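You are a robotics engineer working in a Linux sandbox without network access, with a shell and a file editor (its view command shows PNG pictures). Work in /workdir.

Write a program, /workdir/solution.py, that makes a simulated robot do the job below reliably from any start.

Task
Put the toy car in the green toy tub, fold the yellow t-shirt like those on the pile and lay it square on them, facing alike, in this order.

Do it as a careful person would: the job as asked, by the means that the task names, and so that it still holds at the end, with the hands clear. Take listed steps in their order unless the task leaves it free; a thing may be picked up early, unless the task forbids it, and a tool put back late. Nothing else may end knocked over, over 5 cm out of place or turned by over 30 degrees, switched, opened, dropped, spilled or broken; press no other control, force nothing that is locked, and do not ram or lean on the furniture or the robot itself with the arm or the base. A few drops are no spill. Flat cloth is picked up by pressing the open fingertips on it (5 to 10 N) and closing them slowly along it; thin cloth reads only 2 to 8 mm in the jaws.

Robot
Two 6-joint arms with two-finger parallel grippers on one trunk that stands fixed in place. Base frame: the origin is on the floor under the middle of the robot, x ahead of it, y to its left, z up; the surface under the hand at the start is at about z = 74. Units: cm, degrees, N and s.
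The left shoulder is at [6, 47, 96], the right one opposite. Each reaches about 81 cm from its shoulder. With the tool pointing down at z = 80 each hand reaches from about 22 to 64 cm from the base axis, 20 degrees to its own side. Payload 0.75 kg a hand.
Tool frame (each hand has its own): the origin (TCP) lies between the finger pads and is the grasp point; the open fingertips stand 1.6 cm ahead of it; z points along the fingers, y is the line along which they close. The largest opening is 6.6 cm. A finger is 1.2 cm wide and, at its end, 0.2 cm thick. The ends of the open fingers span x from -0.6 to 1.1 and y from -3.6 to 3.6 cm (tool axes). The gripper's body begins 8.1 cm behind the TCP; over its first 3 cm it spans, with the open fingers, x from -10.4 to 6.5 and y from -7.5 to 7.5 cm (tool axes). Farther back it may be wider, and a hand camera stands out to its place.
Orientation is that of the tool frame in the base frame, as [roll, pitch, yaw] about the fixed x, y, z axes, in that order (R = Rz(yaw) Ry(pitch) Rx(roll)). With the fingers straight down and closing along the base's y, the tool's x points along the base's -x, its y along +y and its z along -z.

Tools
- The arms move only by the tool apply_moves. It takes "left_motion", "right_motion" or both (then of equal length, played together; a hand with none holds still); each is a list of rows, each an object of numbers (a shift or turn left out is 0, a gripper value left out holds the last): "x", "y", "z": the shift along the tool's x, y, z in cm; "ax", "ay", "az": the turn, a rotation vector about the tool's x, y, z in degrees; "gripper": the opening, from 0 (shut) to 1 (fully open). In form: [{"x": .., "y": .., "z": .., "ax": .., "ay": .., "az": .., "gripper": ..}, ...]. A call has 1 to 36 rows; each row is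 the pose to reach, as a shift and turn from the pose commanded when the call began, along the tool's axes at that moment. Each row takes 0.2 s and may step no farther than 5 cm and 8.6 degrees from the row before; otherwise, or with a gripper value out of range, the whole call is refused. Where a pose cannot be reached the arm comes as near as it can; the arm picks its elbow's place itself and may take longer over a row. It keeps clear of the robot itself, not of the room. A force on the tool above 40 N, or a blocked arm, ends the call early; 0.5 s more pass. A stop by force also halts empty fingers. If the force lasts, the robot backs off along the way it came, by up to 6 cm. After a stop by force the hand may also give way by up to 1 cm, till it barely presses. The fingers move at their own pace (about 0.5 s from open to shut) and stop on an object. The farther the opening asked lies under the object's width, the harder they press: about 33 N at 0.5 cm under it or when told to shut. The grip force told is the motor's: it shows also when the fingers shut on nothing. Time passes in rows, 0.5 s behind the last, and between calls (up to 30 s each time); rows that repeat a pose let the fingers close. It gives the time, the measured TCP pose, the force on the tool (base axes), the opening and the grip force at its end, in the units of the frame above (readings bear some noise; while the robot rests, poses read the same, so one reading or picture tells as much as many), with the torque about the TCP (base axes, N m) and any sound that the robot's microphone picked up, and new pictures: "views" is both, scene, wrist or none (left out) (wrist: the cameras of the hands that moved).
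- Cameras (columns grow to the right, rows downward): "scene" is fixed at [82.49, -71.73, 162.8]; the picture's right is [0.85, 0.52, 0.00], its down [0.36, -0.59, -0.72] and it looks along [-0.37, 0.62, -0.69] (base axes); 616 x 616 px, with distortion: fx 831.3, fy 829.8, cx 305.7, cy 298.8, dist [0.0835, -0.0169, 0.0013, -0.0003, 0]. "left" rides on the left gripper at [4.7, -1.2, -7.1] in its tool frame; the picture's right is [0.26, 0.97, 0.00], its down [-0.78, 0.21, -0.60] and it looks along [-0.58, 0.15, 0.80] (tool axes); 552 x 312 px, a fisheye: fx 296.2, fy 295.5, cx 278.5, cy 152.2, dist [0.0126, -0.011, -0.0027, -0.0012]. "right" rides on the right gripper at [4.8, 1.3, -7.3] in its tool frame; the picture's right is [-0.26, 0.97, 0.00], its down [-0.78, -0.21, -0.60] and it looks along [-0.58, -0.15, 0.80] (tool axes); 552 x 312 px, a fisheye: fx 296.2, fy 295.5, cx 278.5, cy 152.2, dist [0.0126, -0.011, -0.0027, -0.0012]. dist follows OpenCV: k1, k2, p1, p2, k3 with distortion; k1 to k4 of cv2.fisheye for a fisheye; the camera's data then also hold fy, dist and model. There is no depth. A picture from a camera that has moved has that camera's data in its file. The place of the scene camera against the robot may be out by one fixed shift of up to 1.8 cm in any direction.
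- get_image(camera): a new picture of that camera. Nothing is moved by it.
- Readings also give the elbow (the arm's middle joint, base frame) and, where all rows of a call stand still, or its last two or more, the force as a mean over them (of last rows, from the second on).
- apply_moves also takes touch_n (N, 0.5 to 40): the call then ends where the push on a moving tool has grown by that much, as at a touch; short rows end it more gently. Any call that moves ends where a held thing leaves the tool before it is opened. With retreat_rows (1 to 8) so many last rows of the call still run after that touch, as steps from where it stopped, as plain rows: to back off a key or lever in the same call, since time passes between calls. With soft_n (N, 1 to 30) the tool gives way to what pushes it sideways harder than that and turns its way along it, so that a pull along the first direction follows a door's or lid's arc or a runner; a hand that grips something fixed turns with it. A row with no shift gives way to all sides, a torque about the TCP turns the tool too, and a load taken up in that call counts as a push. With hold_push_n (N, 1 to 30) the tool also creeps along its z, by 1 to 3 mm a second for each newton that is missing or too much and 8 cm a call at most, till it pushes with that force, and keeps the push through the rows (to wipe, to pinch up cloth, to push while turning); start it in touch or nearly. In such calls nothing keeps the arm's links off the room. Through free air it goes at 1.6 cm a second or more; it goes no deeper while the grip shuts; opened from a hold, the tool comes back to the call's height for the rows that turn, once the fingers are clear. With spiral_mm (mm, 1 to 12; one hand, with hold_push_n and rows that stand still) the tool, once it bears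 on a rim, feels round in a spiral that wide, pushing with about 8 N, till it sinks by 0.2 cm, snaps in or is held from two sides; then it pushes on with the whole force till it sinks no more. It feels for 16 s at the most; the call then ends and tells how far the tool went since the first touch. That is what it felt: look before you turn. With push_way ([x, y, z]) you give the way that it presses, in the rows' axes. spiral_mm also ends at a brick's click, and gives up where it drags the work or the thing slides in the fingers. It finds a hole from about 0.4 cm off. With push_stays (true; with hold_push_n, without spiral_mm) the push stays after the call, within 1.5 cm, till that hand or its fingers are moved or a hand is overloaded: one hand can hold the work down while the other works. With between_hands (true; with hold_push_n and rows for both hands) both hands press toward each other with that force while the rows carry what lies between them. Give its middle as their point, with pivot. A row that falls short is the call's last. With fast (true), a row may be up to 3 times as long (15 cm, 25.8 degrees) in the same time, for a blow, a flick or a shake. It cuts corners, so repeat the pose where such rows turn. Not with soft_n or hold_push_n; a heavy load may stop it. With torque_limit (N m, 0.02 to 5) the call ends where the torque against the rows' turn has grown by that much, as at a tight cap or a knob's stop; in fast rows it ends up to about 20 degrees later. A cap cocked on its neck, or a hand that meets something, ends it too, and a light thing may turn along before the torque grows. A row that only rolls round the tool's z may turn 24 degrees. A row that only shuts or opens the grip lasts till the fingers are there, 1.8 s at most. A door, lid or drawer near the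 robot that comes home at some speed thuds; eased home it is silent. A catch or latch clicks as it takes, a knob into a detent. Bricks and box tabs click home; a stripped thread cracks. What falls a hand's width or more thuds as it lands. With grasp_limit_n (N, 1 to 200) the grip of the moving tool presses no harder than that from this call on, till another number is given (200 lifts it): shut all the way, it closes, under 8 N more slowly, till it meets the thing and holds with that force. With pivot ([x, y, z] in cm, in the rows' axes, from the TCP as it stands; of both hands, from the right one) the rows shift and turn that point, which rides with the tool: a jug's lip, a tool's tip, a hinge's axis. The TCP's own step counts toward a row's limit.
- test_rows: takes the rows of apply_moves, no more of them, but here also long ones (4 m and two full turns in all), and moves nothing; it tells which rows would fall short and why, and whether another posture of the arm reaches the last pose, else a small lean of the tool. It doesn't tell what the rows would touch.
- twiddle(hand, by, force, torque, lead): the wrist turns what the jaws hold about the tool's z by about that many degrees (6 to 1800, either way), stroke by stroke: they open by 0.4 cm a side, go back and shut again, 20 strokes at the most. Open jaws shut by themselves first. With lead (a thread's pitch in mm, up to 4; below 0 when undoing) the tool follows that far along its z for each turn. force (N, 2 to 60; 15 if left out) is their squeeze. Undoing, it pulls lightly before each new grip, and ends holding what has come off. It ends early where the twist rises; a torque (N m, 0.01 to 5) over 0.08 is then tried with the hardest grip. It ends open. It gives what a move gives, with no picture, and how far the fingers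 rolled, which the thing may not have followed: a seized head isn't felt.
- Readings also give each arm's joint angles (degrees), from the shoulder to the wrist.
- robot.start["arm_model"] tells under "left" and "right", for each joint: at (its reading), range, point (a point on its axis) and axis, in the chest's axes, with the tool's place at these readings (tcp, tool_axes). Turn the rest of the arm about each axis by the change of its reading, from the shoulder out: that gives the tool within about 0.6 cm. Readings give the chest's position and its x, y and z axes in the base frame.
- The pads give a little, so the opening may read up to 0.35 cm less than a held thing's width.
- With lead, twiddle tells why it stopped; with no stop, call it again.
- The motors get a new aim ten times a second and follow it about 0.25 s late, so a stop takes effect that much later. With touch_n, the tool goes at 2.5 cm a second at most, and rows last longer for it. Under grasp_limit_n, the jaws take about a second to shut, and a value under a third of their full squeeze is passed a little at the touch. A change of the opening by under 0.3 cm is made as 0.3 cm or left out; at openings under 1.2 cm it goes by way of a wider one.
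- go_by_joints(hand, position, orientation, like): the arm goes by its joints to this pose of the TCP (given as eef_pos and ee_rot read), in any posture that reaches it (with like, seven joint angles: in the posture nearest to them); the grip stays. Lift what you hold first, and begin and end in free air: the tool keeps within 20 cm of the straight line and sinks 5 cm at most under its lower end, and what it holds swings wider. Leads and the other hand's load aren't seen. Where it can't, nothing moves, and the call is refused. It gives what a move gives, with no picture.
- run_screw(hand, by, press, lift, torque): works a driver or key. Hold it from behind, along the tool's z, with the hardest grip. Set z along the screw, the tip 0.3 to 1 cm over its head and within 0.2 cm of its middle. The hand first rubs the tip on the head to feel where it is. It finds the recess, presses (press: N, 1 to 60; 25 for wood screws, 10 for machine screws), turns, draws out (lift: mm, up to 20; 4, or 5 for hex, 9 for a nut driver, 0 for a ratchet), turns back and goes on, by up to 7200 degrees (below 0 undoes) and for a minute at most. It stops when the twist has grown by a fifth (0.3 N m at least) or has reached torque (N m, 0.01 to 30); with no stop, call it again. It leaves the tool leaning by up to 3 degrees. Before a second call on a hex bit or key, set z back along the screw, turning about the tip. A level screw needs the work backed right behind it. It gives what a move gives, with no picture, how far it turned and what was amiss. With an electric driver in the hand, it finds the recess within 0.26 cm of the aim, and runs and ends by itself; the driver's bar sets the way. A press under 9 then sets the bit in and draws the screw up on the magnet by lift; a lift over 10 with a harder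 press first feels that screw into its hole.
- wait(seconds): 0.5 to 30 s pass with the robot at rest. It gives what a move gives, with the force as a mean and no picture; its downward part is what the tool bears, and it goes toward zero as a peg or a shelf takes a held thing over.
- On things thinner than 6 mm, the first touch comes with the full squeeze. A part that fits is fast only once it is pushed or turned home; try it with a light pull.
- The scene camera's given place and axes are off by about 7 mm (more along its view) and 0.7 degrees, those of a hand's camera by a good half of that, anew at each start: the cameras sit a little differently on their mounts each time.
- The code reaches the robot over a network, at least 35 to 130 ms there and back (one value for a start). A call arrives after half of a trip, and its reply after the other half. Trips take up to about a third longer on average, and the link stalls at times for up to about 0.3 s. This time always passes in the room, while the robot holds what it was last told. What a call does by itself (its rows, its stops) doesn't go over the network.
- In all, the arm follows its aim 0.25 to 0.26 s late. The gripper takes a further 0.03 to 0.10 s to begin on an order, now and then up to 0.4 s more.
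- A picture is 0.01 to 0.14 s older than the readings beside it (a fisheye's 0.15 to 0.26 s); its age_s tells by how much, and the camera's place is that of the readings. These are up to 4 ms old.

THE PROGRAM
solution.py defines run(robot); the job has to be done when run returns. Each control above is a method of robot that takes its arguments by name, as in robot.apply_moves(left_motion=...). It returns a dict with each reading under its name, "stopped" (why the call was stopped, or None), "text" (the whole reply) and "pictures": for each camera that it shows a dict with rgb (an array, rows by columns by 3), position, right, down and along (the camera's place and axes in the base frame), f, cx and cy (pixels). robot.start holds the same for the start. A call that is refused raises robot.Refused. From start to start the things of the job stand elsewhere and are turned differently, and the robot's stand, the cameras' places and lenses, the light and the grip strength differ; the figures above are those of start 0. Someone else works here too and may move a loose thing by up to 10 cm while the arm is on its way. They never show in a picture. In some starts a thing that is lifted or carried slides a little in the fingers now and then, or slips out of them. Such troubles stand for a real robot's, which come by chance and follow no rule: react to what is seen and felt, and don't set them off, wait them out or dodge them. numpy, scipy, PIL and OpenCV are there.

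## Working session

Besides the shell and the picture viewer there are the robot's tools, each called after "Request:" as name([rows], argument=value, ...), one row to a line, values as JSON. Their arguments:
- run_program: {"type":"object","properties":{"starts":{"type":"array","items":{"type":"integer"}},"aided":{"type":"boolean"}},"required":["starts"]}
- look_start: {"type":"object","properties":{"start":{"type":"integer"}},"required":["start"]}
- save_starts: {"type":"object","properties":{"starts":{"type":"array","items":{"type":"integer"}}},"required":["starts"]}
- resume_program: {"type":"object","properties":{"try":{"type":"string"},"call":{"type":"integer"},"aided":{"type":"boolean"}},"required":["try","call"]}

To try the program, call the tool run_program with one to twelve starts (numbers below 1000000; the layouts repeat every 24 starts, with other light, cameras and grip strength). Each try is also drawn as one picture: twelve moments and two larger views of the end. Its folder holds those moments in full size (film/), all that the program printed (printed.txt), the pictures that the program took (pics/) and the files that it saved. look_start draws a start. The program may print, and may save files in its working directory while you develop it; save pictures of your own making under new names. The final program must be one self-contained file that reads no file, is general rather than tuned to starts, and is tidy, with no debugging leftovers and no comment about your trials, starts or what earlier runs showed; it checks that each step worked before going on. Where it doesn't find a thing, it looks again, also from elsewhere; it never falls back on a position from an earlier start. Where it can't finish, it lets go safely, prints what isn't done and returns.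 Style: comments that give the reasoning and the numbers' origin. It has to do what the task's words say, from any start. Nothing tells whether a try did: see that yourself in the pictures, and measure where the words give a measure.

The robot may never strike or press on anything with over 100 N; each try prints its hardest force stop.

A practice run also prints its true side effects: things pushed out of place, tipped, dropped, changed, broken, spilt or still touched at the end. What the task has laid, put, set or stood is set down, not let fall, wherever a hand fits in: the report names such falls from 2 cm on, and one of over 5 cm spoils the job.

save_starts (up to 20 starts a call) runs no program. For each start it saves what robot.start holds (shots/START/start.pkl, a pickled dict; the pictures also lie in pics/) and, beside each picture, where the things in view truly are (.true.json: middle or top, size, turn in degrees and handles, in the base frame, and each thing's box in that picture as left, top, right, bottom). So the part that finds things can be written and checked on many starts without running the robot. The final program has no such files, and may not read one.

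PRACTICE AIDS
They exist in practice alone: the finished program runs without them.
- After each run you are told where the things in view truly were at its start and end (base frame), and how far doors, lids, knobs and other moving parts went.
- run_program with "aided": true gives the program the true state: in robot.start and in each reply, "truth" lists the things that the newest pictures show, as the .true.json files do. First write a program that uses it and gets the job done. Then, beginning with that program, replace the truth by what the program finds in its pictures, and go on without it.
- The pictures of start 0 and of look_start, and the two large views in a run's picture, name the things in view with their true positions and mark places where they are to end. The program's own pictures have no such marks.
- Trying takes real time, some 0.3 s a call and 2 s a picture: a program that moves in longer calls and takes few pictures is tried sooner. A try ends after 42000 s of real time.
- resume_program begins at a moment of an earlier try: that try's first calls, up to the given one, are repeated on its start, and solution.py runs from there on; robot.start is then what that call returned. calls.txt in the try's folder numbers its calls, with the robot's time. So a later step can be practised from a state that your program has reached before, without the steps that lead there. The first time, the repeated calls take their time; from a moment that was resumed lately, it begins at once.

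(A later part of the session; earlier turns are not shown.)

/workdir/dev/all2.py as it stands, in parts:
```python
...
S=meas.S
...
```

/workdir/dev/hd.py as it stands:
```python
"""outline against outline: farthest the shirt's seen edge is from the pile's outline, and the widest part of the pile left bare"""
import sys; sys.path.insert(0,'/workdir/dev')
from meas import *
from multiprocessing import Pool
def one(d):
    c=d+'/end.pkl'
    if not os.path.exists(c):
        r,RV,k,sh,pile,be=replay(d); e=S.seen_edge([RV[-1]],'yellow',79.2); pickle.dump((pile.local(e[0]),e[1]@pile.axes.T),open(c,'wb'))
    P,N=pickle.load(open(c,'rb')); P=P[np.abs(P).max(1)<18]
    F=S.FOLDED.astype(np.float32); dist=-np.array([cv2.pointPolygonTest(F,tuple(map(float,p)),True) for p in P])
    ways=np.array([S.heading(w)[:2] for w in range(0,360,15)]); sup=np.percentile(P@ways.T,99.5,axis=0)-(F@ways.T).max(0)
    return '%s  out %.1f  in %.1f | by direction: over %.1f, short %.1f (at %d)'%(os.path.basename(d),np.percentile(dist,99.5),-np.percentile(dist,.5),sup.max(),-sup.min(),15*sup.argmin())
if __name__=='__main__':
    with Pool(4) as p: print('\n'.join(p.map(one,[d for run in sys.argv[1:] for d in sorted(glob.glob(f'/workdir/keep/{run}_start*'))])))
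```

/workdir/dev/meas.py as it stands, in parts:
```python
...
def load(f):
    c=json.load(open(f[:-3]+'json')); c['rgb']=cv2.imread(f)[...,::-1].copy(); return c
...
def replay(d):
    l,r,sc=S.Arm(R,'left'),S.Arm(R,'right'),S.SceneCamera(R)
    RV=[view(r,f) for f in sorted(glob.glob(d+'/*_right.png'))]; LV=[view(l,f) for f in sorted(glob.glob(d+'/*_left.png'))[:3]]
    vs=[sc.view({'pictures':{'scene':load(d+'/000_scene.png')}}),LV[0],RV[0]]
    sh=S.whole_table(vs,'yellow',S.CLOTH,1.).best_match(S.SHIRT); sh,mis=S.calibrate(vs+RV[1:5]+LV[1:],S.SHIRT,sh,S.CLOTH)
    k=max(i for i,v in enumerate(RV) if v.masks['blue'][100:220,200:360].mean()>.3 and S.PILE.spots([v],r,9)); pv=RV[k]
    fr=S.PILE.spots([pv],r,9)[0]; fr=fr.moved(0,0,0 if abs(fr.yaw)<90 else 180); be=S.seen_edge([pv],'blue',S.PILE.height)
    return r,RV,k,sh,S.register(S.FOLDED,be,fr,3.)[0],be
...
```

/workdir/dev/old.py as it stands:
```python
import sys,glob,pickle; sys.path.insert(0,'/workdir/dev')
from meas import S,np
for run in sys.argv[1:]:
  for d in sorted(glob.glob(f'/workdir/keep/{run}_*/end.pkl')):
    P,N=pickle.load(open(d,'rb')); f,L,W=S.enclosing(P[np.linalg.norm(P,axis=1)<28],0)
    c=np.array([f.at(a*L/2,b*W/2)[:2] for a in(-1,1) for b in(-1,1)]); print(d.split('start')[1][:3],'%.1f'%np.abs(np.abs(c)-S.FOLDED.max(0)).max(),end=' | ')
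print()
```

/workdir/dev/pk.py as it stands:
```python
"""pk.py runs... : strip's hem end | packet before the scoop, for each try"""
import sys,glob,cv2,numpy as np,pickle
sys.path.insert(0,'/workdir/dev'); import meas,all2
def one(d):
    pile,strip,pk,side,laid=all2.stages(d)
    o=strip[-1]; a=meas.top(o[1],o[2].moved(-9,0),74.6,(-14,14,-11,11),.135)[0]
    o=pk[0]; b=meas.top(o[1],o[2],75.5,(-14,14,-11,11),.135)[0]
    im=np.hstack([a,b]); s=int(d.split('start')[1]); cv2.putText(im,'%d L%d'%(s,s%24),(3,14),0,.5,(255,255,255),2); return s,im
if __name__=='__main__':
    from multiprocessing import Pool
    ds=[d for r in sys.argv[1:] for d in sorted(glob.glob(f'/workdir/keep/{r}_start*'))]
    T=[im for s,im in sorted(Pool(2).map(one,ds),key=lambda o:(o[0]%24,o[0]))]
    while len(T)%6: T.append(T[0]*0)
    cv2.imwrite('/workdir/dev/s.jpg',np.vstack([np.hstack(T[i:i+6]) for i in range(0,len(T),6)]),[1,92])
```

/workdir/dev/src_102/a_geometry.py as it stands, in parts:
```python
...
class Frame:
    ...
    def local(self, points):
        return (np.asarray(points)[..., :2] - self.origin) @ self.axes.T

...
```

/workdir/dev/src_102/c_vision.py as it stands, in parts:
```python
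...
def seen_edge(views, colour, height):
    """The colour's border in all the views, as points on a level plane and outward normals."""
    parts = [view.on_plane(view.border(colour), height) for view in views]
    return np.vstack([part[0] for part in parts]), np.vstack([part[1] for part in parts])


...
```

Request:
run_program(starts=[456,457,458,459,460,461,462,463,464,465,466,467])

```text
start 456: the program ran to its end; ended at 347 s after 179 calls; force stops 0; side effects: none; picture: runs/102_start456/film.png
truly, at the start (base frame, cm): toy car middle [36.4, 4.7, 76.2], turned 9.0 degrees; toy tub top [56.8, 14.3, 74.4], turned -116.0 degrees; yellow t-shirt middle [53.1, -23.9, 74.2], its own corners (two of the hem, then the upper outer ends) [[32.2, -43.3, 74.2], [28.1, -10.2, 74.2], [61.4, 2.6, 74.3], [67.6, -47.5, 74.3]], the middle of its top edge [73.2, -21.4, 74.2], 100% lying open; green toy tub middle [56.8, 14.3, 76.2], turned -116.0 degrees
truly, at the end (base frame, cm): toy car middle [56.6, 14.6, 76.6], turned 60.0 degrees; toy tub top [56.8, 14.3, 74.4], turned -116.0 degrees; yellow t-shirt middle [47.0, -66.4, 79.7], its own corners (two of the hem, then the upper outer ends) [[56.5, -66.3, 79.5], [55.1, -69.5, 78.7], [52.7, -64.0, 80.0], [51.0, -71.6, 80.8]], the middle of its top edge [57.0, -70.8, 78.3], 26% lying open; folded blue t-shirt middle [47.9, -66.8, 77.1], turned -109.0 degrees; folded red t-shirt middle [48.8, -66.5, 75.0], turned -111.0 degrees; green toy tub middle [56.8, 14.3, 76.2], turned -116.0 degrees
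The shirt is folded to 21.9 x 18.0 cm and lies within 1.2 cm of the pile's edges.

start 457: the program ran to its end; ended at 339 s after 182 calls; force stops 0; side effects: none; picture: runs/102_start457/film.png
truly, at the start (base frame, cm): toy car middle [44.7, 14.8, 76.2], turned -85.0 degrees; toy tub top [65.0, 18.6, 74.4], turned -72.0 degrees; yellow t-shirt middle [57.1, -18.2, 74.2], its own corners (two of the hem, then the upper outer ends) [[36.2, -37.6, 74.2], [32.1, -4.5, 74.2], [65.4, 8.2, 74.3], [71.6, -41.9, 74.3]], the middle of its top edge [77.2, -15.8, 74.2], 100% lying open; green toy tub middle [65.0, 18.6, 76.2], turned -72.0 degrees
truly, at the end (base frame, cm): toy car middle [63.7, 19.1, 76.6], turned -80.0 degrees; toy tub top [65.0, 18.6, 74.4], turned -72.0 degrees; yellow t-shirt middle [51.3, -60.3, 79.5], its own corners (two of the hem, then the upper outer ends) [[59.4, -54.8, 79.0], [60.0, -60.3, 79.0], [54.0, -54.6, 79.6], [57.7, -61.3, 79.7]], the middle of its top edge [62.7, -58.2, 78.3], 26% lying open; folded blue t-shirt middle [52.0, -59.9, 77.1], turned -82.0 degrees; folded red t-shirt middle [53.2, -58.8, 75.0], turned -84.0 degrees
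The shirt is folded to 22.1 x 17.7 cm and lies within 1.2 cm of the pile's edges.

start 458: the program ran to its end; ended at 309 s after 160 calls; force stops 0; side effects: none; picture: runs/102_start458/film.png
truly, at the start (base frame, cm): toy car middle [34.1, 5.4, 76.2], turned 75.0 degrees; toy tub top [47.3, 14.6, 74.4], turned -100.0 degrees; yellow t-shirt middle [49.2, -24.7, 74.2], its own corners (two of the hem, then the upper outer ends) [[28.9, -44.7, 74.2], [23.8, -11.8, 74.2], [56.7, 2.0, 74.3], [64.5, -47.8, 74.3]], the middle of its top edge [69.2, -21.5, 74.2], 100% lying open; green toy tub middle [47.3, 14.6, 76.2], turned -100.0 degrees
truly, at the end (base frame, cm): toy car middle [47.4, 14.6, 76.6], turned 82.0 degrees; toy tub top [47.3, 14.6, 74.4], turned -100.0 degrees; yellow t-shirt middle [37.0, -67.5, 79.7], its own corners (two of the hem, then the upper outer ends) [[45.8, -66.1, 78.8], [45.2, -69.0, 78.8], [41.9, -62.3, 80.1], [42.3, -72.3, 81.0]], the middle of its top edge [47.7, -69.4, 79.0], 25% lying open; green toy tub middle [47.3, 14.6, 76.2], turned -100.0 degrees; folded blue t-shirt middle [37.1, -67.7, 77.1], turned -96.0 degrees; folded red t-shirt middle [38.1, -68.0, 75.0], turned -99.0 degrees
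The shirt is folded to 21.5 x 17.7 cm and lies within 1.8 cm of the pile's edges.

start 459: the program ran to its end; ended at 308 s after 151 calls; force stops 0; side effects: none; picture: runs/102_start459/film.png
truly, at the start (base frame, cm): toy car middle [22.9, -3.1, 76.2], turned -28.0 degrees; toy tub top [43.2, 8.4, 74.4], turned -88.0 degrees; yellow t-shirt middle [48.1, -23.9, 74.2], its own corners (two of the hem, then the upper outer ends) [[27.2, -43.3, 74.2], [23.1, -10.2, 74.2], [56.4, 2.5, 74.3], [62.6, -47.6, 74.3]], the middle of its top edge [68.2, -21.5, 74.2], 100% lying open; green toy tub middle [43.2, 8.4, 76.2], turned -88.0 degrees; folded blue t-shirt middle [44.7, -66.3, 77.1], turned -72.0 degrees; folded red t-shirt middle [45.7, -65.2, 75.0], turned -75.0 degrees
truly, at the end (base frame, cm): toy car middle [43.1, 8.0, 76.6], turned -88.0 degrees; toy tub top [43.2, 8.4, 74.4], turned -88.0 degrees; yellow t-shirt middle [44.6, -66.5, 79.5], its own corners (two of the hem, then the upper outer ends) [[52.2, -60.8, 78.7], [52.6, -65.1, 79.3], [48.2, -60.9, 79.6], [51.3, -68.9, 80.3]], the middle of its top edge [55.2, -63.1, 78.6], 26% lying open; folded blue t-shirt middle [44.7, -66.3, 77.1], turned -72.0 degrees; folded red t-shirt middle [45.7, -65.2, 75.0], turned -75.0 degrees; green toy tub middle [43.2, 8.4, 76.2], turned -88.0 degrees
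The shirt is folded to 22.4 x 18.2 cm and lies within 1.8 cm of the pile's edges.

start 460: the program ran to its end; ended at 327 s after 180 calls; force stops 0; side effects: none; picture: runs/102_start460/film.png
truly, at the start (base frame, cm): toy car middle [31.1, 11.8, 76.2], turned 154.0 degrees; toy tub top [48.1, 13.2, 74.4], turned -100.0 degrees; yellow t-shirt middle [53.1, -18.9, 74.2], its own corners (two of the hem, then the upper outer ends) [[32.2, -38.3, 74.2], [28.1, -5.2, 74.2], [61.4, 7.5, 74.3], [67.6, -42.6, 74.3]], the middle of its top edge [73.2, -16.5, 74.2], 100% lying open; green toy tub middle [48.1, 13.2, 76.2], turned -100.0 degrees
truly, at the end (base frame, cm): toy car middle [47.9, 13.2, 76.6], turned 81.0 degrees; toy tub top [48.1, 13.2, 74.4], turned -100.0 degrees; yellow t-shirt middle [49.3, -59.4, 79.7], its own corners (two of the hem, then the upper outer ends) [[57.8, -56.9, 79.4], [57.7, -59.9, 78.3], [54.4, -55.4, 79.5], [53.8, -63.8, 80.6]], the middle of its top edge [60.2, -62.1, 78.3], 25% lying open; folded blue t-shirt middle [50.0, -58.9, 77.1], turned -96.0 degrees; folded red t-shirt middle [51.0, -59.2, 75.0], turned -99.0 degrees; green toy tub middle [48.1, 13.2, 76.2], turned -100.0 degrees
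The shirt is folded to 21.8 x 17.7 cm and lies within 1.5 cm of the pile's edges.

start 461: the program ran to its end; ended at 315 s after 155 calls; force stops 0; side effects: none; picture: runs/102_start461/film.png
truly, at the start (base frame, cm): toy car middle [46.3, 12.7, 76.2], turned -65.0 degrees; toy tub top [64.2, 23.7, 74.4], turned -94.0 degrees; yellow t-shirt middle [58.1, -18.9, 74.2], its own corners (two of the hem, then the upper outer ends) [[37.2, -38.3, 74.2], [33.1, -5.2, 74.2], [66.4, 7.5, 74.3], [72.6, -42.6, 74.3]], the middle of its top edge [78.2, -16.5, 74.2], 100% lying open
truly, at the end (base frame, cm): toy car middle [63.4, 23.9, 76.6], turned -79.0 degrees; toy tub top [63.7, 23.8, 74.4], turned -91.0 degrees; yellow t-shirt middle [50.2, -63.5, 79.6], its own corners (two of the hem, then the upper outer ends) [[58.0, -58.9, 79.2], [58.1, -60.9, 79.3], [52.3, -57.5, 79.3], [56.7, -64.3, 80.3]], the middle of its top edge [60.9, -60.4, 78.3], 26% lying open; folded blue t-shirt middle [50.6, -63.3, 77.1], turned -72.0 degrees; folded red t-shirt middle [51.5, -62.2, 75.0], turned -75.0 degrees; green toy tub middle [63.7, 23.8, 76.2], turned -91.0 degrees
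The shirt is folded to 22.0 x 18.1 cm and lies within 1.4 cm of the pile's edges.

start 462: the program ran to its end; ended at 297 s after 161 calls; force stops 0; side effects: none; picture: runs/102_start462/film.png
truly, at the start (base frame, cm): toy car middle [37.2, 13.2, 76.2], turned 60.0 degrees; toy tub top [49.0, -1.8, 74.4], turned -93.0 degrees; yellow t-shirt middle [58.8, -28.1, 74.2], its own corners (two of the hem, then the upper outer ends) [[37.8, -47.4, 74.2], [33.8, -14.4, 74.2], [67.2, -1.7, 74.3], [73.2, -51.8, 74.3]], the middle of its top edge [78.9, -25.7, 74.2], 100% lying open; green toy tub middle [49.0, -1.8, 76.2], turned -93.0 degrees
truly, at the end (base frame, cm): toy car middle [49.0, -1.3, 76.6], turned 86.0 degrees; toy tub top [49.0, -1.8, 74.4], turned -93.0 degrees; yellow t-shirt middle [50.9, -72.7, 79.5], its own corners (two of the hem, then the upper outer ends) [[59.4, -71.7, 78.4], [59.7, -72.6, 78.9], [55.7, -67.9, 79.4], [55.7, -76.7, 80.0]], the middle of its top edge [61.6, -71.2, 78.3], 26% lying open
The shirt is folded to 21.6 x 18.1 cm and lies within 1.2 cm of the pile's edges.

start 463: the program ran to its end; ended at 328 s after 184 calls; force stops 0; side effects: none; picture: runs/102_start463/film.png
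truly, at the start (base frame, cm): toy car middle [36.6, 20.1, 76.2], turned 141.0 degrees; toy tub top [49.7, 20.3, 74.4], turned -97.0 degrees; yellow t-shirt middle [58.1, -18.9, 74.2], its own corners (two of the hem, then the upper outer ends) [[37.2, -38.3, 74.2], [33.1, -5.2, 74.2], [66.4, 7.5, 74.3], [72.6, -42.6, 74.3]], the middle of its top edge [78.2, -16.5, 74.2], 100% lying open; green toy tub middle [49.7, 20.3, 76.2], turned -97.0 degrees
truly, at the end (base frame, cm): toy car middle [49.6, 19.5, 76.6], turned -97.0 degrees; toy tub top [49.7, 20.3, 74.4], turned -97.0 degrees; yellow t-shirt middle [57.7, -56.4, 79.5], its own corners (two of the hem, then the upper outer ends) [[66.6, -50.3, 79.1], [65.6, -56.1, 79.0], [61.1, -50.9, 79.9], [62.8, -60.1, 79.7]], the middle of its top edge [68.4, -55.3, 78.3], 26% lying open; green toy tub middle [49.7, 20.3, 76.2], turned -97.0 degrees; folded blue t-shirt middle [58.2, -56.0, 77.1], turned -85.0 degrees; folded red t-shirt middle [59.5, -55.3, 75.0], turned -88.0 degrees
The shirt is folded to 21.3 x 19.0 cm and lies within 1.4 cm of the pile's edges.

start 464: the program ran to its end; ended at 291 s after 155 calls; force stops 0; side effects: none; picture: runs/102_start464/film.png
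truly, at the start (base frame, cm): toy car middle [29.4, 6.4, 76.2], turned -46.0 degrees; toy tub top [48.9, 13.0, 74.4], turned -103.0 degrees; yellow t-shirt middle [48.1, -23.9, 74.2], its own corners (two of the hem, then the upper outer ends) [[27.2, -43.3, 74.2], [23.1, -10.2, 74.2], [56.4, 2.5, 74.3], [62.6, -47.5, 74.3]], the middle of its top edge [68.2, -21.4, 74.2], 100% lying open; green toy tub middle [48.9, 13.0, 76.2], turned -103.0 degrees
truly, at the end (base frame, cm): toy car middle [48.6, 12.6, 76.6], turned 77.0 degrees; toy tub top [48.9, 13.0, 74.4], turned -103.0 degrees; yellow t-shirt middle [36.8, -62.9, 79.6], its own corners (two of the hem, then the upper outer ends) [[46.7, -62.8, 78.6], [45.6, -63.4, 79.6], [42.1, -59.1, 79.8], [41.8, -67.1, 80.4]], the middle of its top edge [47.1, -62.2, 78.7], 25% lying open; folded blue t-shirt middle [37.1, -62.3, 77.1], turned -90.0 degrees; folded red t-shirt middle [38.1, -62.0, 75.0], turned -92.0 degrees; green toy tub middle [48.9, 13.0, 76.2], turned -103.0 degrees
The shirt is folded to 20.9 x 19.0 cm and lies within 1.2 cm of the pile's edges.

start 465: the program ran to its end; ended at 367 s after 217 calls; force stops 0; side effects: none; picture: runs/102_start465/film.png
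truly, at the start (base frame, cm): toy car middle [38.5, 17.3, 76.2], turned -74.0 degrees; toy tub top [56.8, 15.8, 74.4], turned -86.0 degrees; yellow t-shirt middle [50.2, -24.7, 74.2], its own corners (two of the hem, then the upper outer ends) [[29.1, -43.9, 74.2], [25.3, -10.8, 74.2], [58.8, 1.6, 74.3], [64.4, -48.5, 74.3]], the middle of its top edge [70.4, -22.5, 74.2], 100% lying open; green toy tub middle [56.8, 15.8, 76.2], turned -86.0 degrees
truly, at the end (base frame, cm): toy car middle [56.5, 16.3, 76.6], turned -86.0 degrees; toy tub top [56.8, 15.8, 74.4], turned -86.0 degrees; yellow t-shirt middle [42.7, -60.6, 79.7], its own corners (two of the hem, then the upper outer ends) [[49.9, -61.2, 78.6], [50.6, -61.6, 78.7], [49.0, -58.8, 79.5], [48.6, -64.7, 80.5]], the middle of its top edge [51.0, -61.7, 78.3], 25% lying open; folded blue t-shirt middle [43.1, -59.9, 77.1], turned -103.0 degrees; folded red t-shirt middle [44.0, -60.0, 75.0], turned -105.0 degrees; green toy tub middle [56.8, 15.8, 76.2], turned -86.0 degrees
The shirt is folded to 21.7 x 18.0 cm and lies within 1.7 cm of the pile's edges.

start 466: the program ran to its end; ended at 389 s after 212 calls; force stops 0; side effects: none; picture: runs/102_start466/film.png
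truly, at the start (base frame, cm): toy car middle [38.5, 15.1, 76.2], turned -146.0 degrees; toy tub top [54.1, 12.3, 74.4], turned -96.0 degrees; yellow t-shirt middle [59.9, -24.9, 74.2], its own corners (two of the hem, then the upper outer ends) [[38.7, -44.0, 74.2], [35.1, -10.9, 74.2], [68.6, 1.4, 74.3], [74.1, -48.7, 74.3]], the middle of its top edge [80.1, -22.7, 74.2], 100% lying open; green toy tub middle [54.1, 12.3, 76.2], turned -96.0 degrees
truly, at the end (base frame, cm): toy car middle [53.3, 12.5, 76.6], turned -96.0 degrees; toy tub top [54.1, 12.3, 74.4], turned -96.0 degrees; yellow t-shirt middle [46.6, -66.2, 79.8], its own corners (two of the hem, then the upper outer ends) [[57.3, -63.7, 79.6], [54.5, -68.9, 78.4], [51.6, -61.2, 80.0], [51.4, -69.8, 80.9]], the middle of its top edge [56.2, -68.1, 78.7], 23% lying open; folded blue t-shirt middle [46.8, -67.0, 77.1], turned -95.0 degrees; folded red t-shirt middle [47.7, -67.2, 75.0], turned -98.0 degrees; green toy tub middle [54.1, 12.3, 76.2], turned -96.0 degrees
The shirt is folded to 20.6 x 18.1 cm and lies within 2.2 cm of the pile's edges.

start 467: the program ran to its end; ended at 314 s after 160 calls; force stops 0; side effects: none; picture: runs/102_start467/film.png
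truly, at the start (base frame, cm): toy car middle [41.1, -6.3, 76.2], turned 83.0 degrees; toy tub top [55.3, 9.3, 74.4], turned -56.0 degrees; yellow t-shirt middle [47.3, -30.1, 74.2], its own corners (two of the hem, then the upper outer ends) [[26.1, -49.2, 74.2], [22.5, -16.0, 74.2], [56.1, -3.8, 74.3], [61.4, -54.0, 74.3]], the middle of its top edge [67.5, -28.0, 74.2], 100% lying open; green toy tub middle [55.3, 9.3, 76.2], turned -56.0 degrees
truly, at the end (base frame, cm): toy car middle [55.0, 9.2, 76.6], turned 123.0 degrees; toy tub top [55.3, 9.4, 74.4], turned -56.0 degrees; yellow t-shirt middle [48.8, -74.1, 79.6], its own corners (two of the hem, then the upper outer ends) [[56.8, -71.6, 78.4], [57.6, -74.0, 78.3], [50.0, -66.8, 79.7], [55.2, -74.3, 80.3]], the middle of its top edge [57.6, -67.9, 78.3], 27% lying open; green toy tub middle [55.3, 9.4, 76.2], turned -56.0 degrees
The shirt is folded to 20.8 x 20.3 cm and lies within 1.6 cm of the pile's edges.
```

```bash
cd /workdir && for d in runs/102_*; do cp -r $d/pics keep/$(basename $d); done; export OMP_NUM_THREADS=1; python3 dev/hd.py 102; python3 dev/old.py 102; python3 dev/pk.py 102; cp dev/s.jpg dev/s1.jpg; python3 dev/meas.py 102
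```

```text
102_start456  out 1.4  in 0.5 | by direction: over 1.2, short 0.2 (at 75)
102_start457  out 1.4  in 1.0 | by direction: over 1.2, short 1.1 (at 105)
102_start458  out 2.0  in 1.3 | by direction: over 1.8, short 1.2 (at 300)
102_start459  out 2.0  in 0.8 | by direction: over 1.8, short 0.3 (at 180)
102_start460  out 1.5  in 1.1 | by direction: over 1.5, short 0.8 (at 90)
102_start461  out 1.6  in 0.9 | by direction: over 1.4, short 0.5 (at 180)
102_start462  out 1.4  in 8.1 | by direction: over 1.2, short 0.5 (at 90)
102_start463  out 1.7  in 8.0 | by direction: over 1.4, short 0.8 (at 150)
102_start464  out 1.2  in 0.9 | by direction: over 1.2, short 0.7 (at 165)
102_start465  out 1.9  in 1.5 | by direction: over 1.7, short 1.5 (at 105)
102_start466  out 2.4  in 2.1 | by direction: over 2.2, short 1.6 (at 345)
102_start467  out 1.7  in 1.3 | by direction: over 1.6, short 1.4 (at 135)
456 0.5 | 457 1.0 | 458 1.1 | 459 1.4 | 460 1.0 | 461 0.8 | 462 0.9 | 463 1.5 | 464 1.6 | 465 2.0 | 466 2.8 | 467 1.9 | 
456 box 21.9 x 18.0 turn -1.0 mid [0.3 0. ] a -10.8 11.4 left [8.5 8.7 8.9 8.9 8.6] right [8.7 8.7 9.  8.8 8.8] looks 4
457 box 22.1 x 17.7 turn 2.0 mid [ 0.5 -0.4] a -10.6 11.8 left [7.3 7.8 8.1 8.6 8.5] right [8.8 9.  9.2 9.  8.9] looks 5
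458 box 21.5 x 17.7 turn -0.5 mid [ 0.9 -0.1] a -9.9 11.8 left [8.7 8.7 8.6 8.6 8.6] right [8.7 8.8 8.7 8.9 7.7] looks 4
459 box 22.4 x 18.2 turn 1.5 mid [ 0.8 -0.2] a -10.5 12.0 left [7.9 7.9 8.2 8.8 9. ] right [9.  8.8 8.9 9.1 9.1] looks 4
460 box 21.8 x 17.7 turn -0.5 mid [ 0.4 -0.8] a -10.4 11.4 left [7.9 8.1 8.  8.  7.9] right [8.4 9.3 9.5 9.6 9.5] looks 4
461 box 22.0 x 18.1 turn -0.5 mid [ 0.6 -0.5] a -10.4 11.6 left [8.5 8.6 8.4 8.5 8.3] right [8.9 8.8 9.3 9.5 9.5] looks 4
462 box 21.6 x 18.1 turn -2.5 mid [ 0.3 -0.4] a -10.7 11.4 left [8.2 8.1 8.3 8.4 8.3] right [8.2 9.  9.2 9.4 9.6] looks 4
463 box 21.3 x 19.0 turn -2.5 mid [ 0.8 -0.5] a -10.3 11.6 left [7.9 7.8 8.1 8.8 8.6] right [ 8.8  9.2  9.7 10.1 10.2] looks 6
464 box 20.9 x 19.0 turn -5.0 mid [ 0.2 -0.2] a -10.8 11.2 left [8.1 8.1 8.1 8.3 8.6] right [ 8.3  8.5  9.1 10.1  9.6] looks 4
465 box 21.7 x 18.0 turn 4.0 mid [ 0.8 -1.3] a -10.6 11.7 left [6.9 7.3 7.7 7.8 8. ] right [10.2  9.8 10.1  9.9  8.9] looks 7
466 box 20.6 x 18.1 turn -9.5 mid [0.6 0.6] a -10.4 12.2 left [9.2 9.  9.  9.  8.7] right [7.  7.5 8.2 9.2 8.4] looks 6
467 box 20.8 x 20.3 turn -2.5 mid [ 0.6 -0.2] a -10.1 11.3 left [7.6 8.  8.7 9.4 9.6] right [ 9.2  9.5 10.1 10.5  9.6] looks 4
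```

View /workdir/dev/s.jpg

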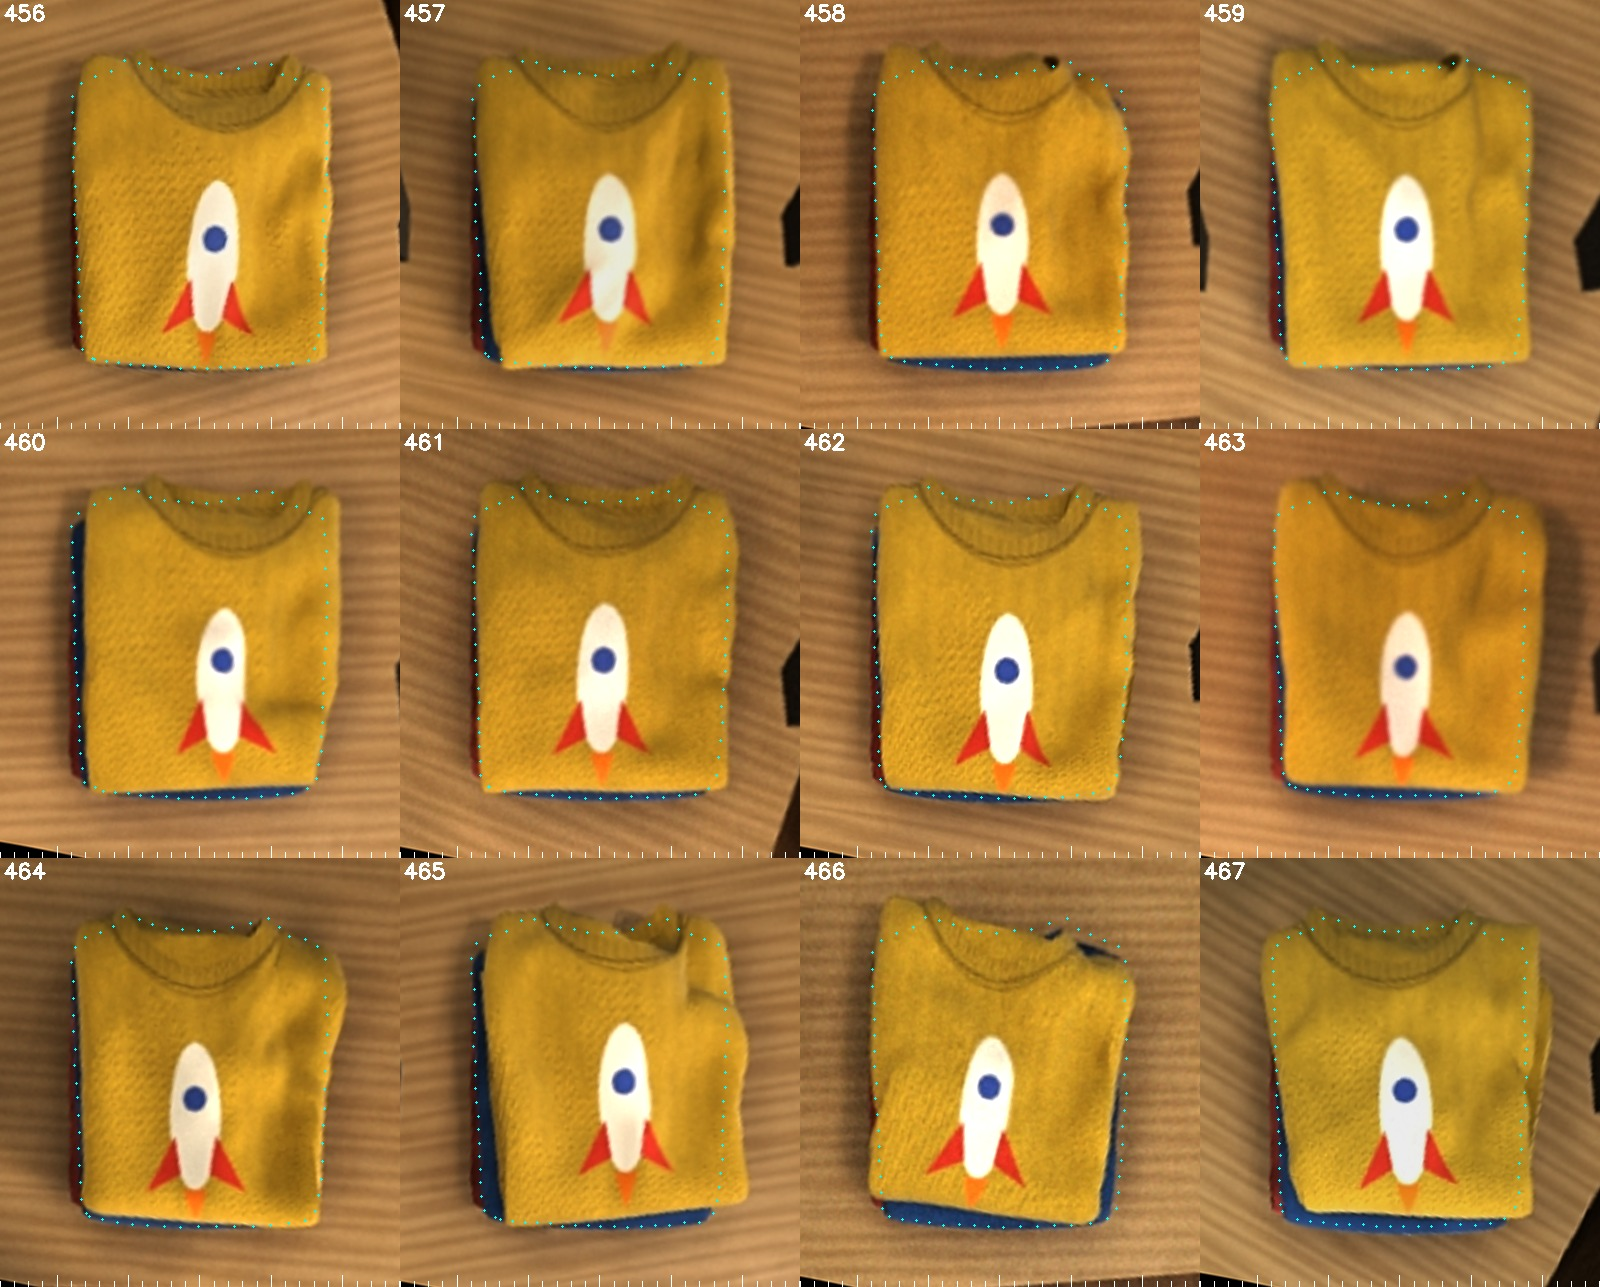

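View /workdir/dev/s1.jpg

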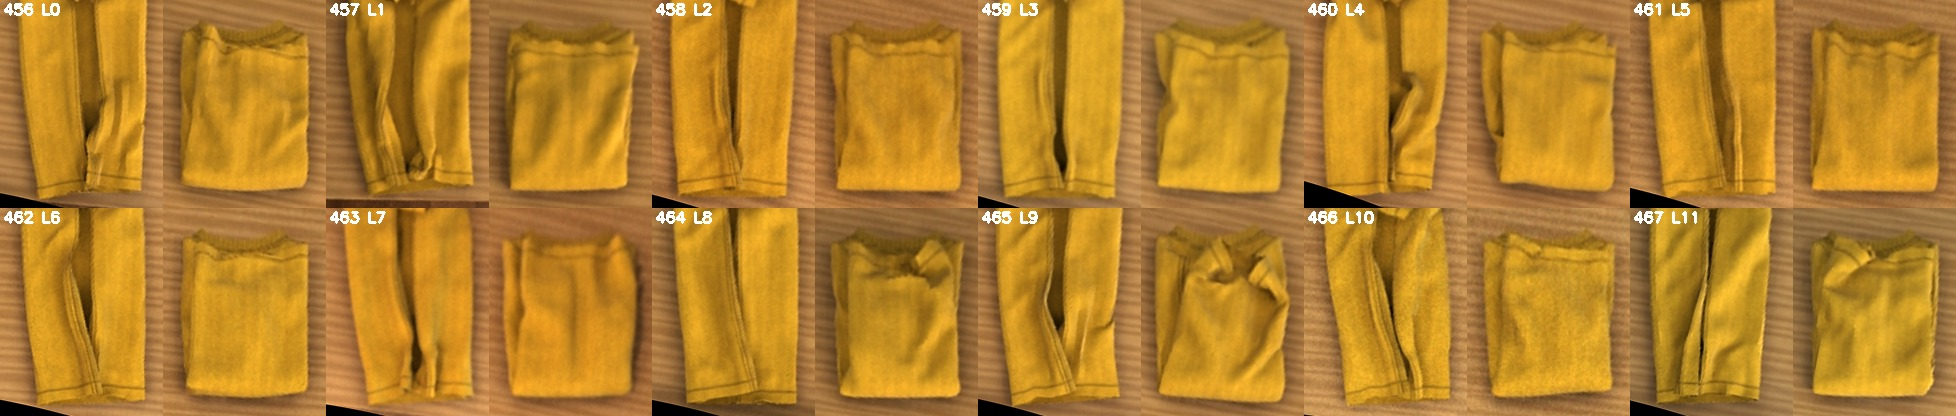

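```bash
cd /workdir; export OMP_NUM_THREADS=1; cat dev/hd.py; python3 - <<'E'
import sys,numpy as np; sys.path.insert(0,'dev'); import meas
from scipy.spatial import cKDTree as T
for s in (462,463):
    r,RV,k,sh,pile,be=meas.replay(f'keep/102_start{s}'); B=pile.local(be[0]); B=B[np.abs(B).max(1)<14]; P=pile.local(meas.S.seen_edge([RV[-1]],'yellow',79.2)[0])
    d=T(P).query(B)[0]; print(s,(d>2.5).sum(),'of',len(B),B[d>2.5].min(0).round(1),B[d>2.5].max(0).round(1))
E
python3 dev/all2.py 466 465 467; ls keep/102_start461/*_left.png | wc -l; sed -n 150,212p runs/102_start466/calls.txt | tr '\n' ' '
```

```text
"""outline against outline: farthest the shirt's seen edge is from the pile's outline, and the widest part of the pile left bare"""
import sys; sys.path.insert(0,'/workdir/dev')
from meas import *
from multiprocessing import Pool
def one(d):
    c=d+'/end.pkl'
    if not os.path.exists(c):
        r,RV,k,sh,pile,be=replay(d); e=S.seen_edge([RV[-1]],'yellow',79.2); pickle.dump((pile.local(e[0]),e[1]@pile.axes.T),open(c,'wb'))
    P,N=pickle.load(open(c,'rb')); P=P[np.abs(P).max(1)<18]
    F=S.FOLDED.astype(np.float32); dist=-np.array([cv2.pointPolygonTest(F,tuple(map(float,p)),True) for p in P])
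    ways=np.array([S.heading(w)[:2] for w in range(0,360,15)]); sup=np.percentile(P@ways.T,99.5,axis=0)-(F@ways.T).max(0)
    return '%s  out %.1f  in %.1f | by direction: over %.1f, short %.1f (at %d)'%(os.path.basename(d),np.percentile(dist,99.5),-np.percentile(dist,.5),sup.max(),-sup.min(),15*sup.argmin())
if __name__=='__main__':
    with Pool(4) as p: print('\n'.join(p.map(one,[d for run in sys.argv[1:] for d in sorted(glob.glob(f'/workdir/keep/{run}_start*'))])))
7
150 292.9 s apply_moves 151 294.3 s apply_moves 152 295.1 s apply_moves 153 296.4 s apply_moves 154 297.8 s apply_moves 155 299.2 s apply_moves 156 300.5 s apply_moves 157 301.5 s apply_moves 158 302.9 s apply_moves 159 304.5 s apply_moves 160 307.2 s apply_moves 161 307.3 s get_image 162 307.4 s get_image 163 310.5 s apply_moves 164 311.7 s apply_moves 165 314.4 s apply_moves 166 315.6 s apply_moves 167 317.4 s apply_moves 168 318.3 s apply_moves 169 319.1 s apply_moves 170 320.4 s apply_moves 171 321.3 s apply_moves 172 322.6 s apply_moves 173 323.9 s apply_moves 174 325.3 s apply_moves 175 326.6 s apply_moves 176 327.8 s apply_moves 177 328.9 s apply_moves 178 330.3 s apply_moves 179 331.9 s apply_moves 180 334.7 s apply_moves 181 334.8 s get_image 182 335.0 s get_image 183 337.9 s apply_moves 184 339.1 s apply_moves 185 341.7 s apply_moves 186 343.0 s apply_moves 187 344.8 s apply_moves 188 345.6 s apply_moves 189 346.4 s apply_moves 190 347.8 s apply_moves 191 349.1 s apply_moves 192 350.4 s apply_moves 193 351.8 s apply_moves 194 353.1 s apply_moves 195 354.5 s apply_moves 196 355.7 s apply_moves 197 356.7 s apply_moves 198 364.6 s apply_moves 199 365.4 s apply_moves 200 366.8 s apply_moves 201 368.8 s apply_moves 202 371.7 s apply_moves 203 371.8 s get_image 204 375.7 s apply_moves 205 376.9 s apply_moves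 206 378.3 s apply_moves 207 379.5 s apply_moves 208 381.0 s apply_moves 209 384.8 s apply_moves 210 384.9 s get_image 211 387.6 s apply_moves 212 388.6 s apply_moves Traceback (most recent call last):
  File "<stdin>", line 5, in <module>
    return umr_minimum(a, axis, None, out, keepdims, initial, where)
ValueError: zero-size array to reduction operation minimum which has no identity
```

View /workdir/dev/s.jpg

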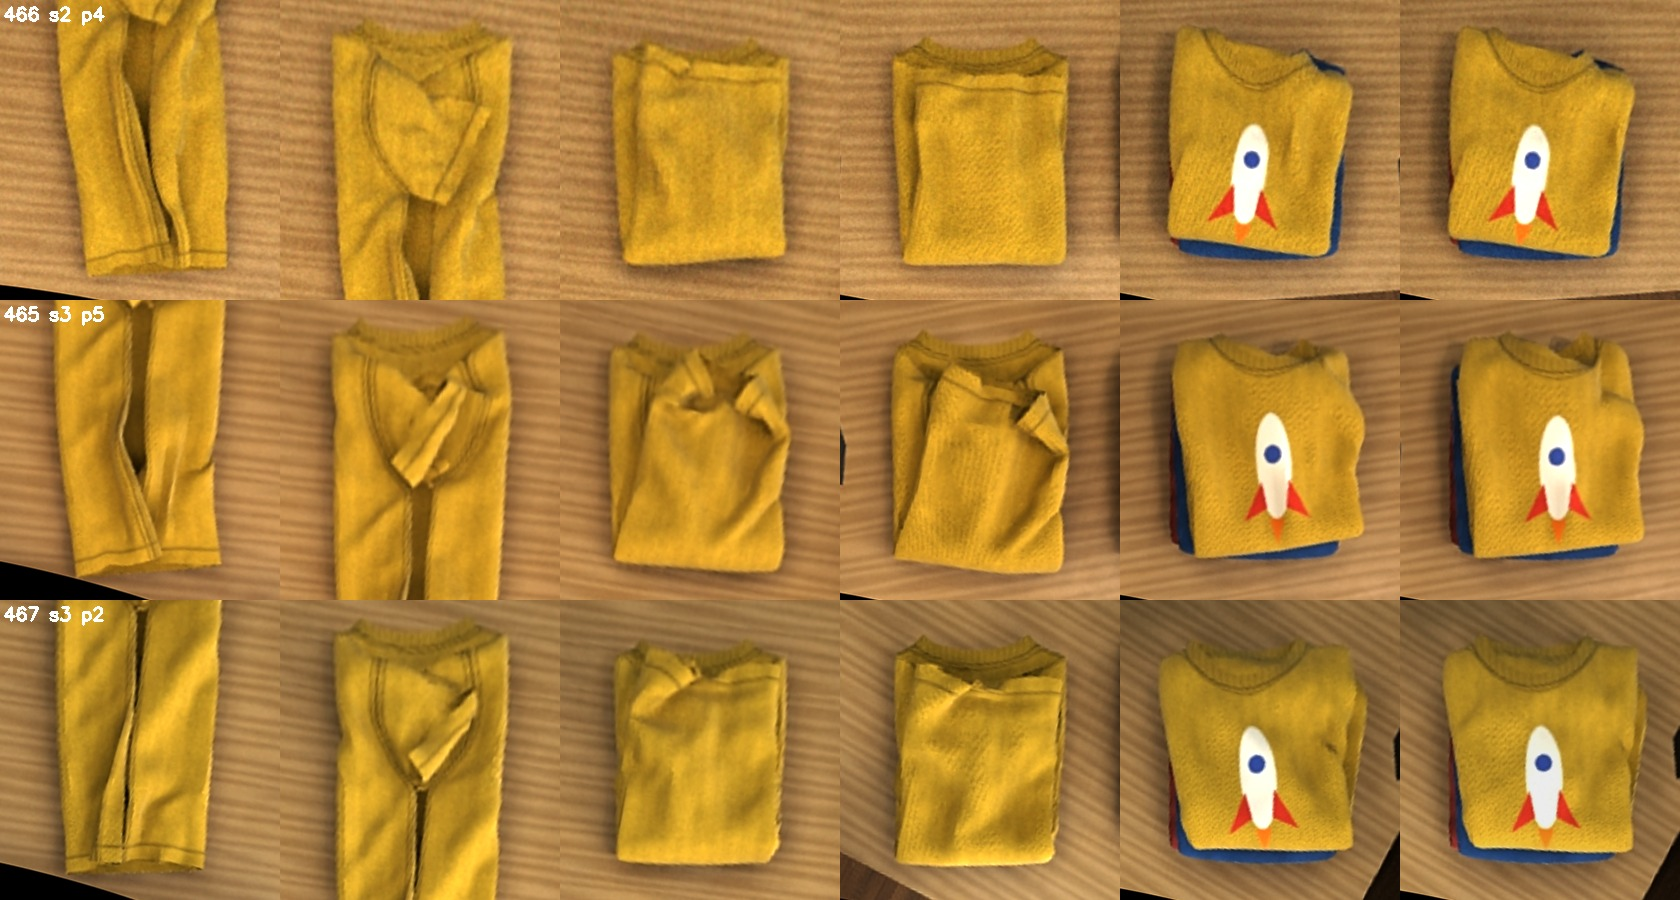

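```bash
cd /workdir && python3 - <<'E'
import pickle,numpy as np
for s in (462,463):
    P,N=pickle.load(open(f'keep/102_start{s}/end.pkl','rb')); m=(np.abs(P[:,0])<8)&(np.abs(P[:,1])<6); print(s,m.sum(),'of',len(P),P[m].min(0).round(1),P[m].max(0).round(1))
E
cmp solution.py dev/final_102.py && echo same
```

```text
462 158 of 659 [-8.  -3.1] [2.3 3. ]
463 180 of 656 [-8.  -3.5] [2.5 3. ]
same
```

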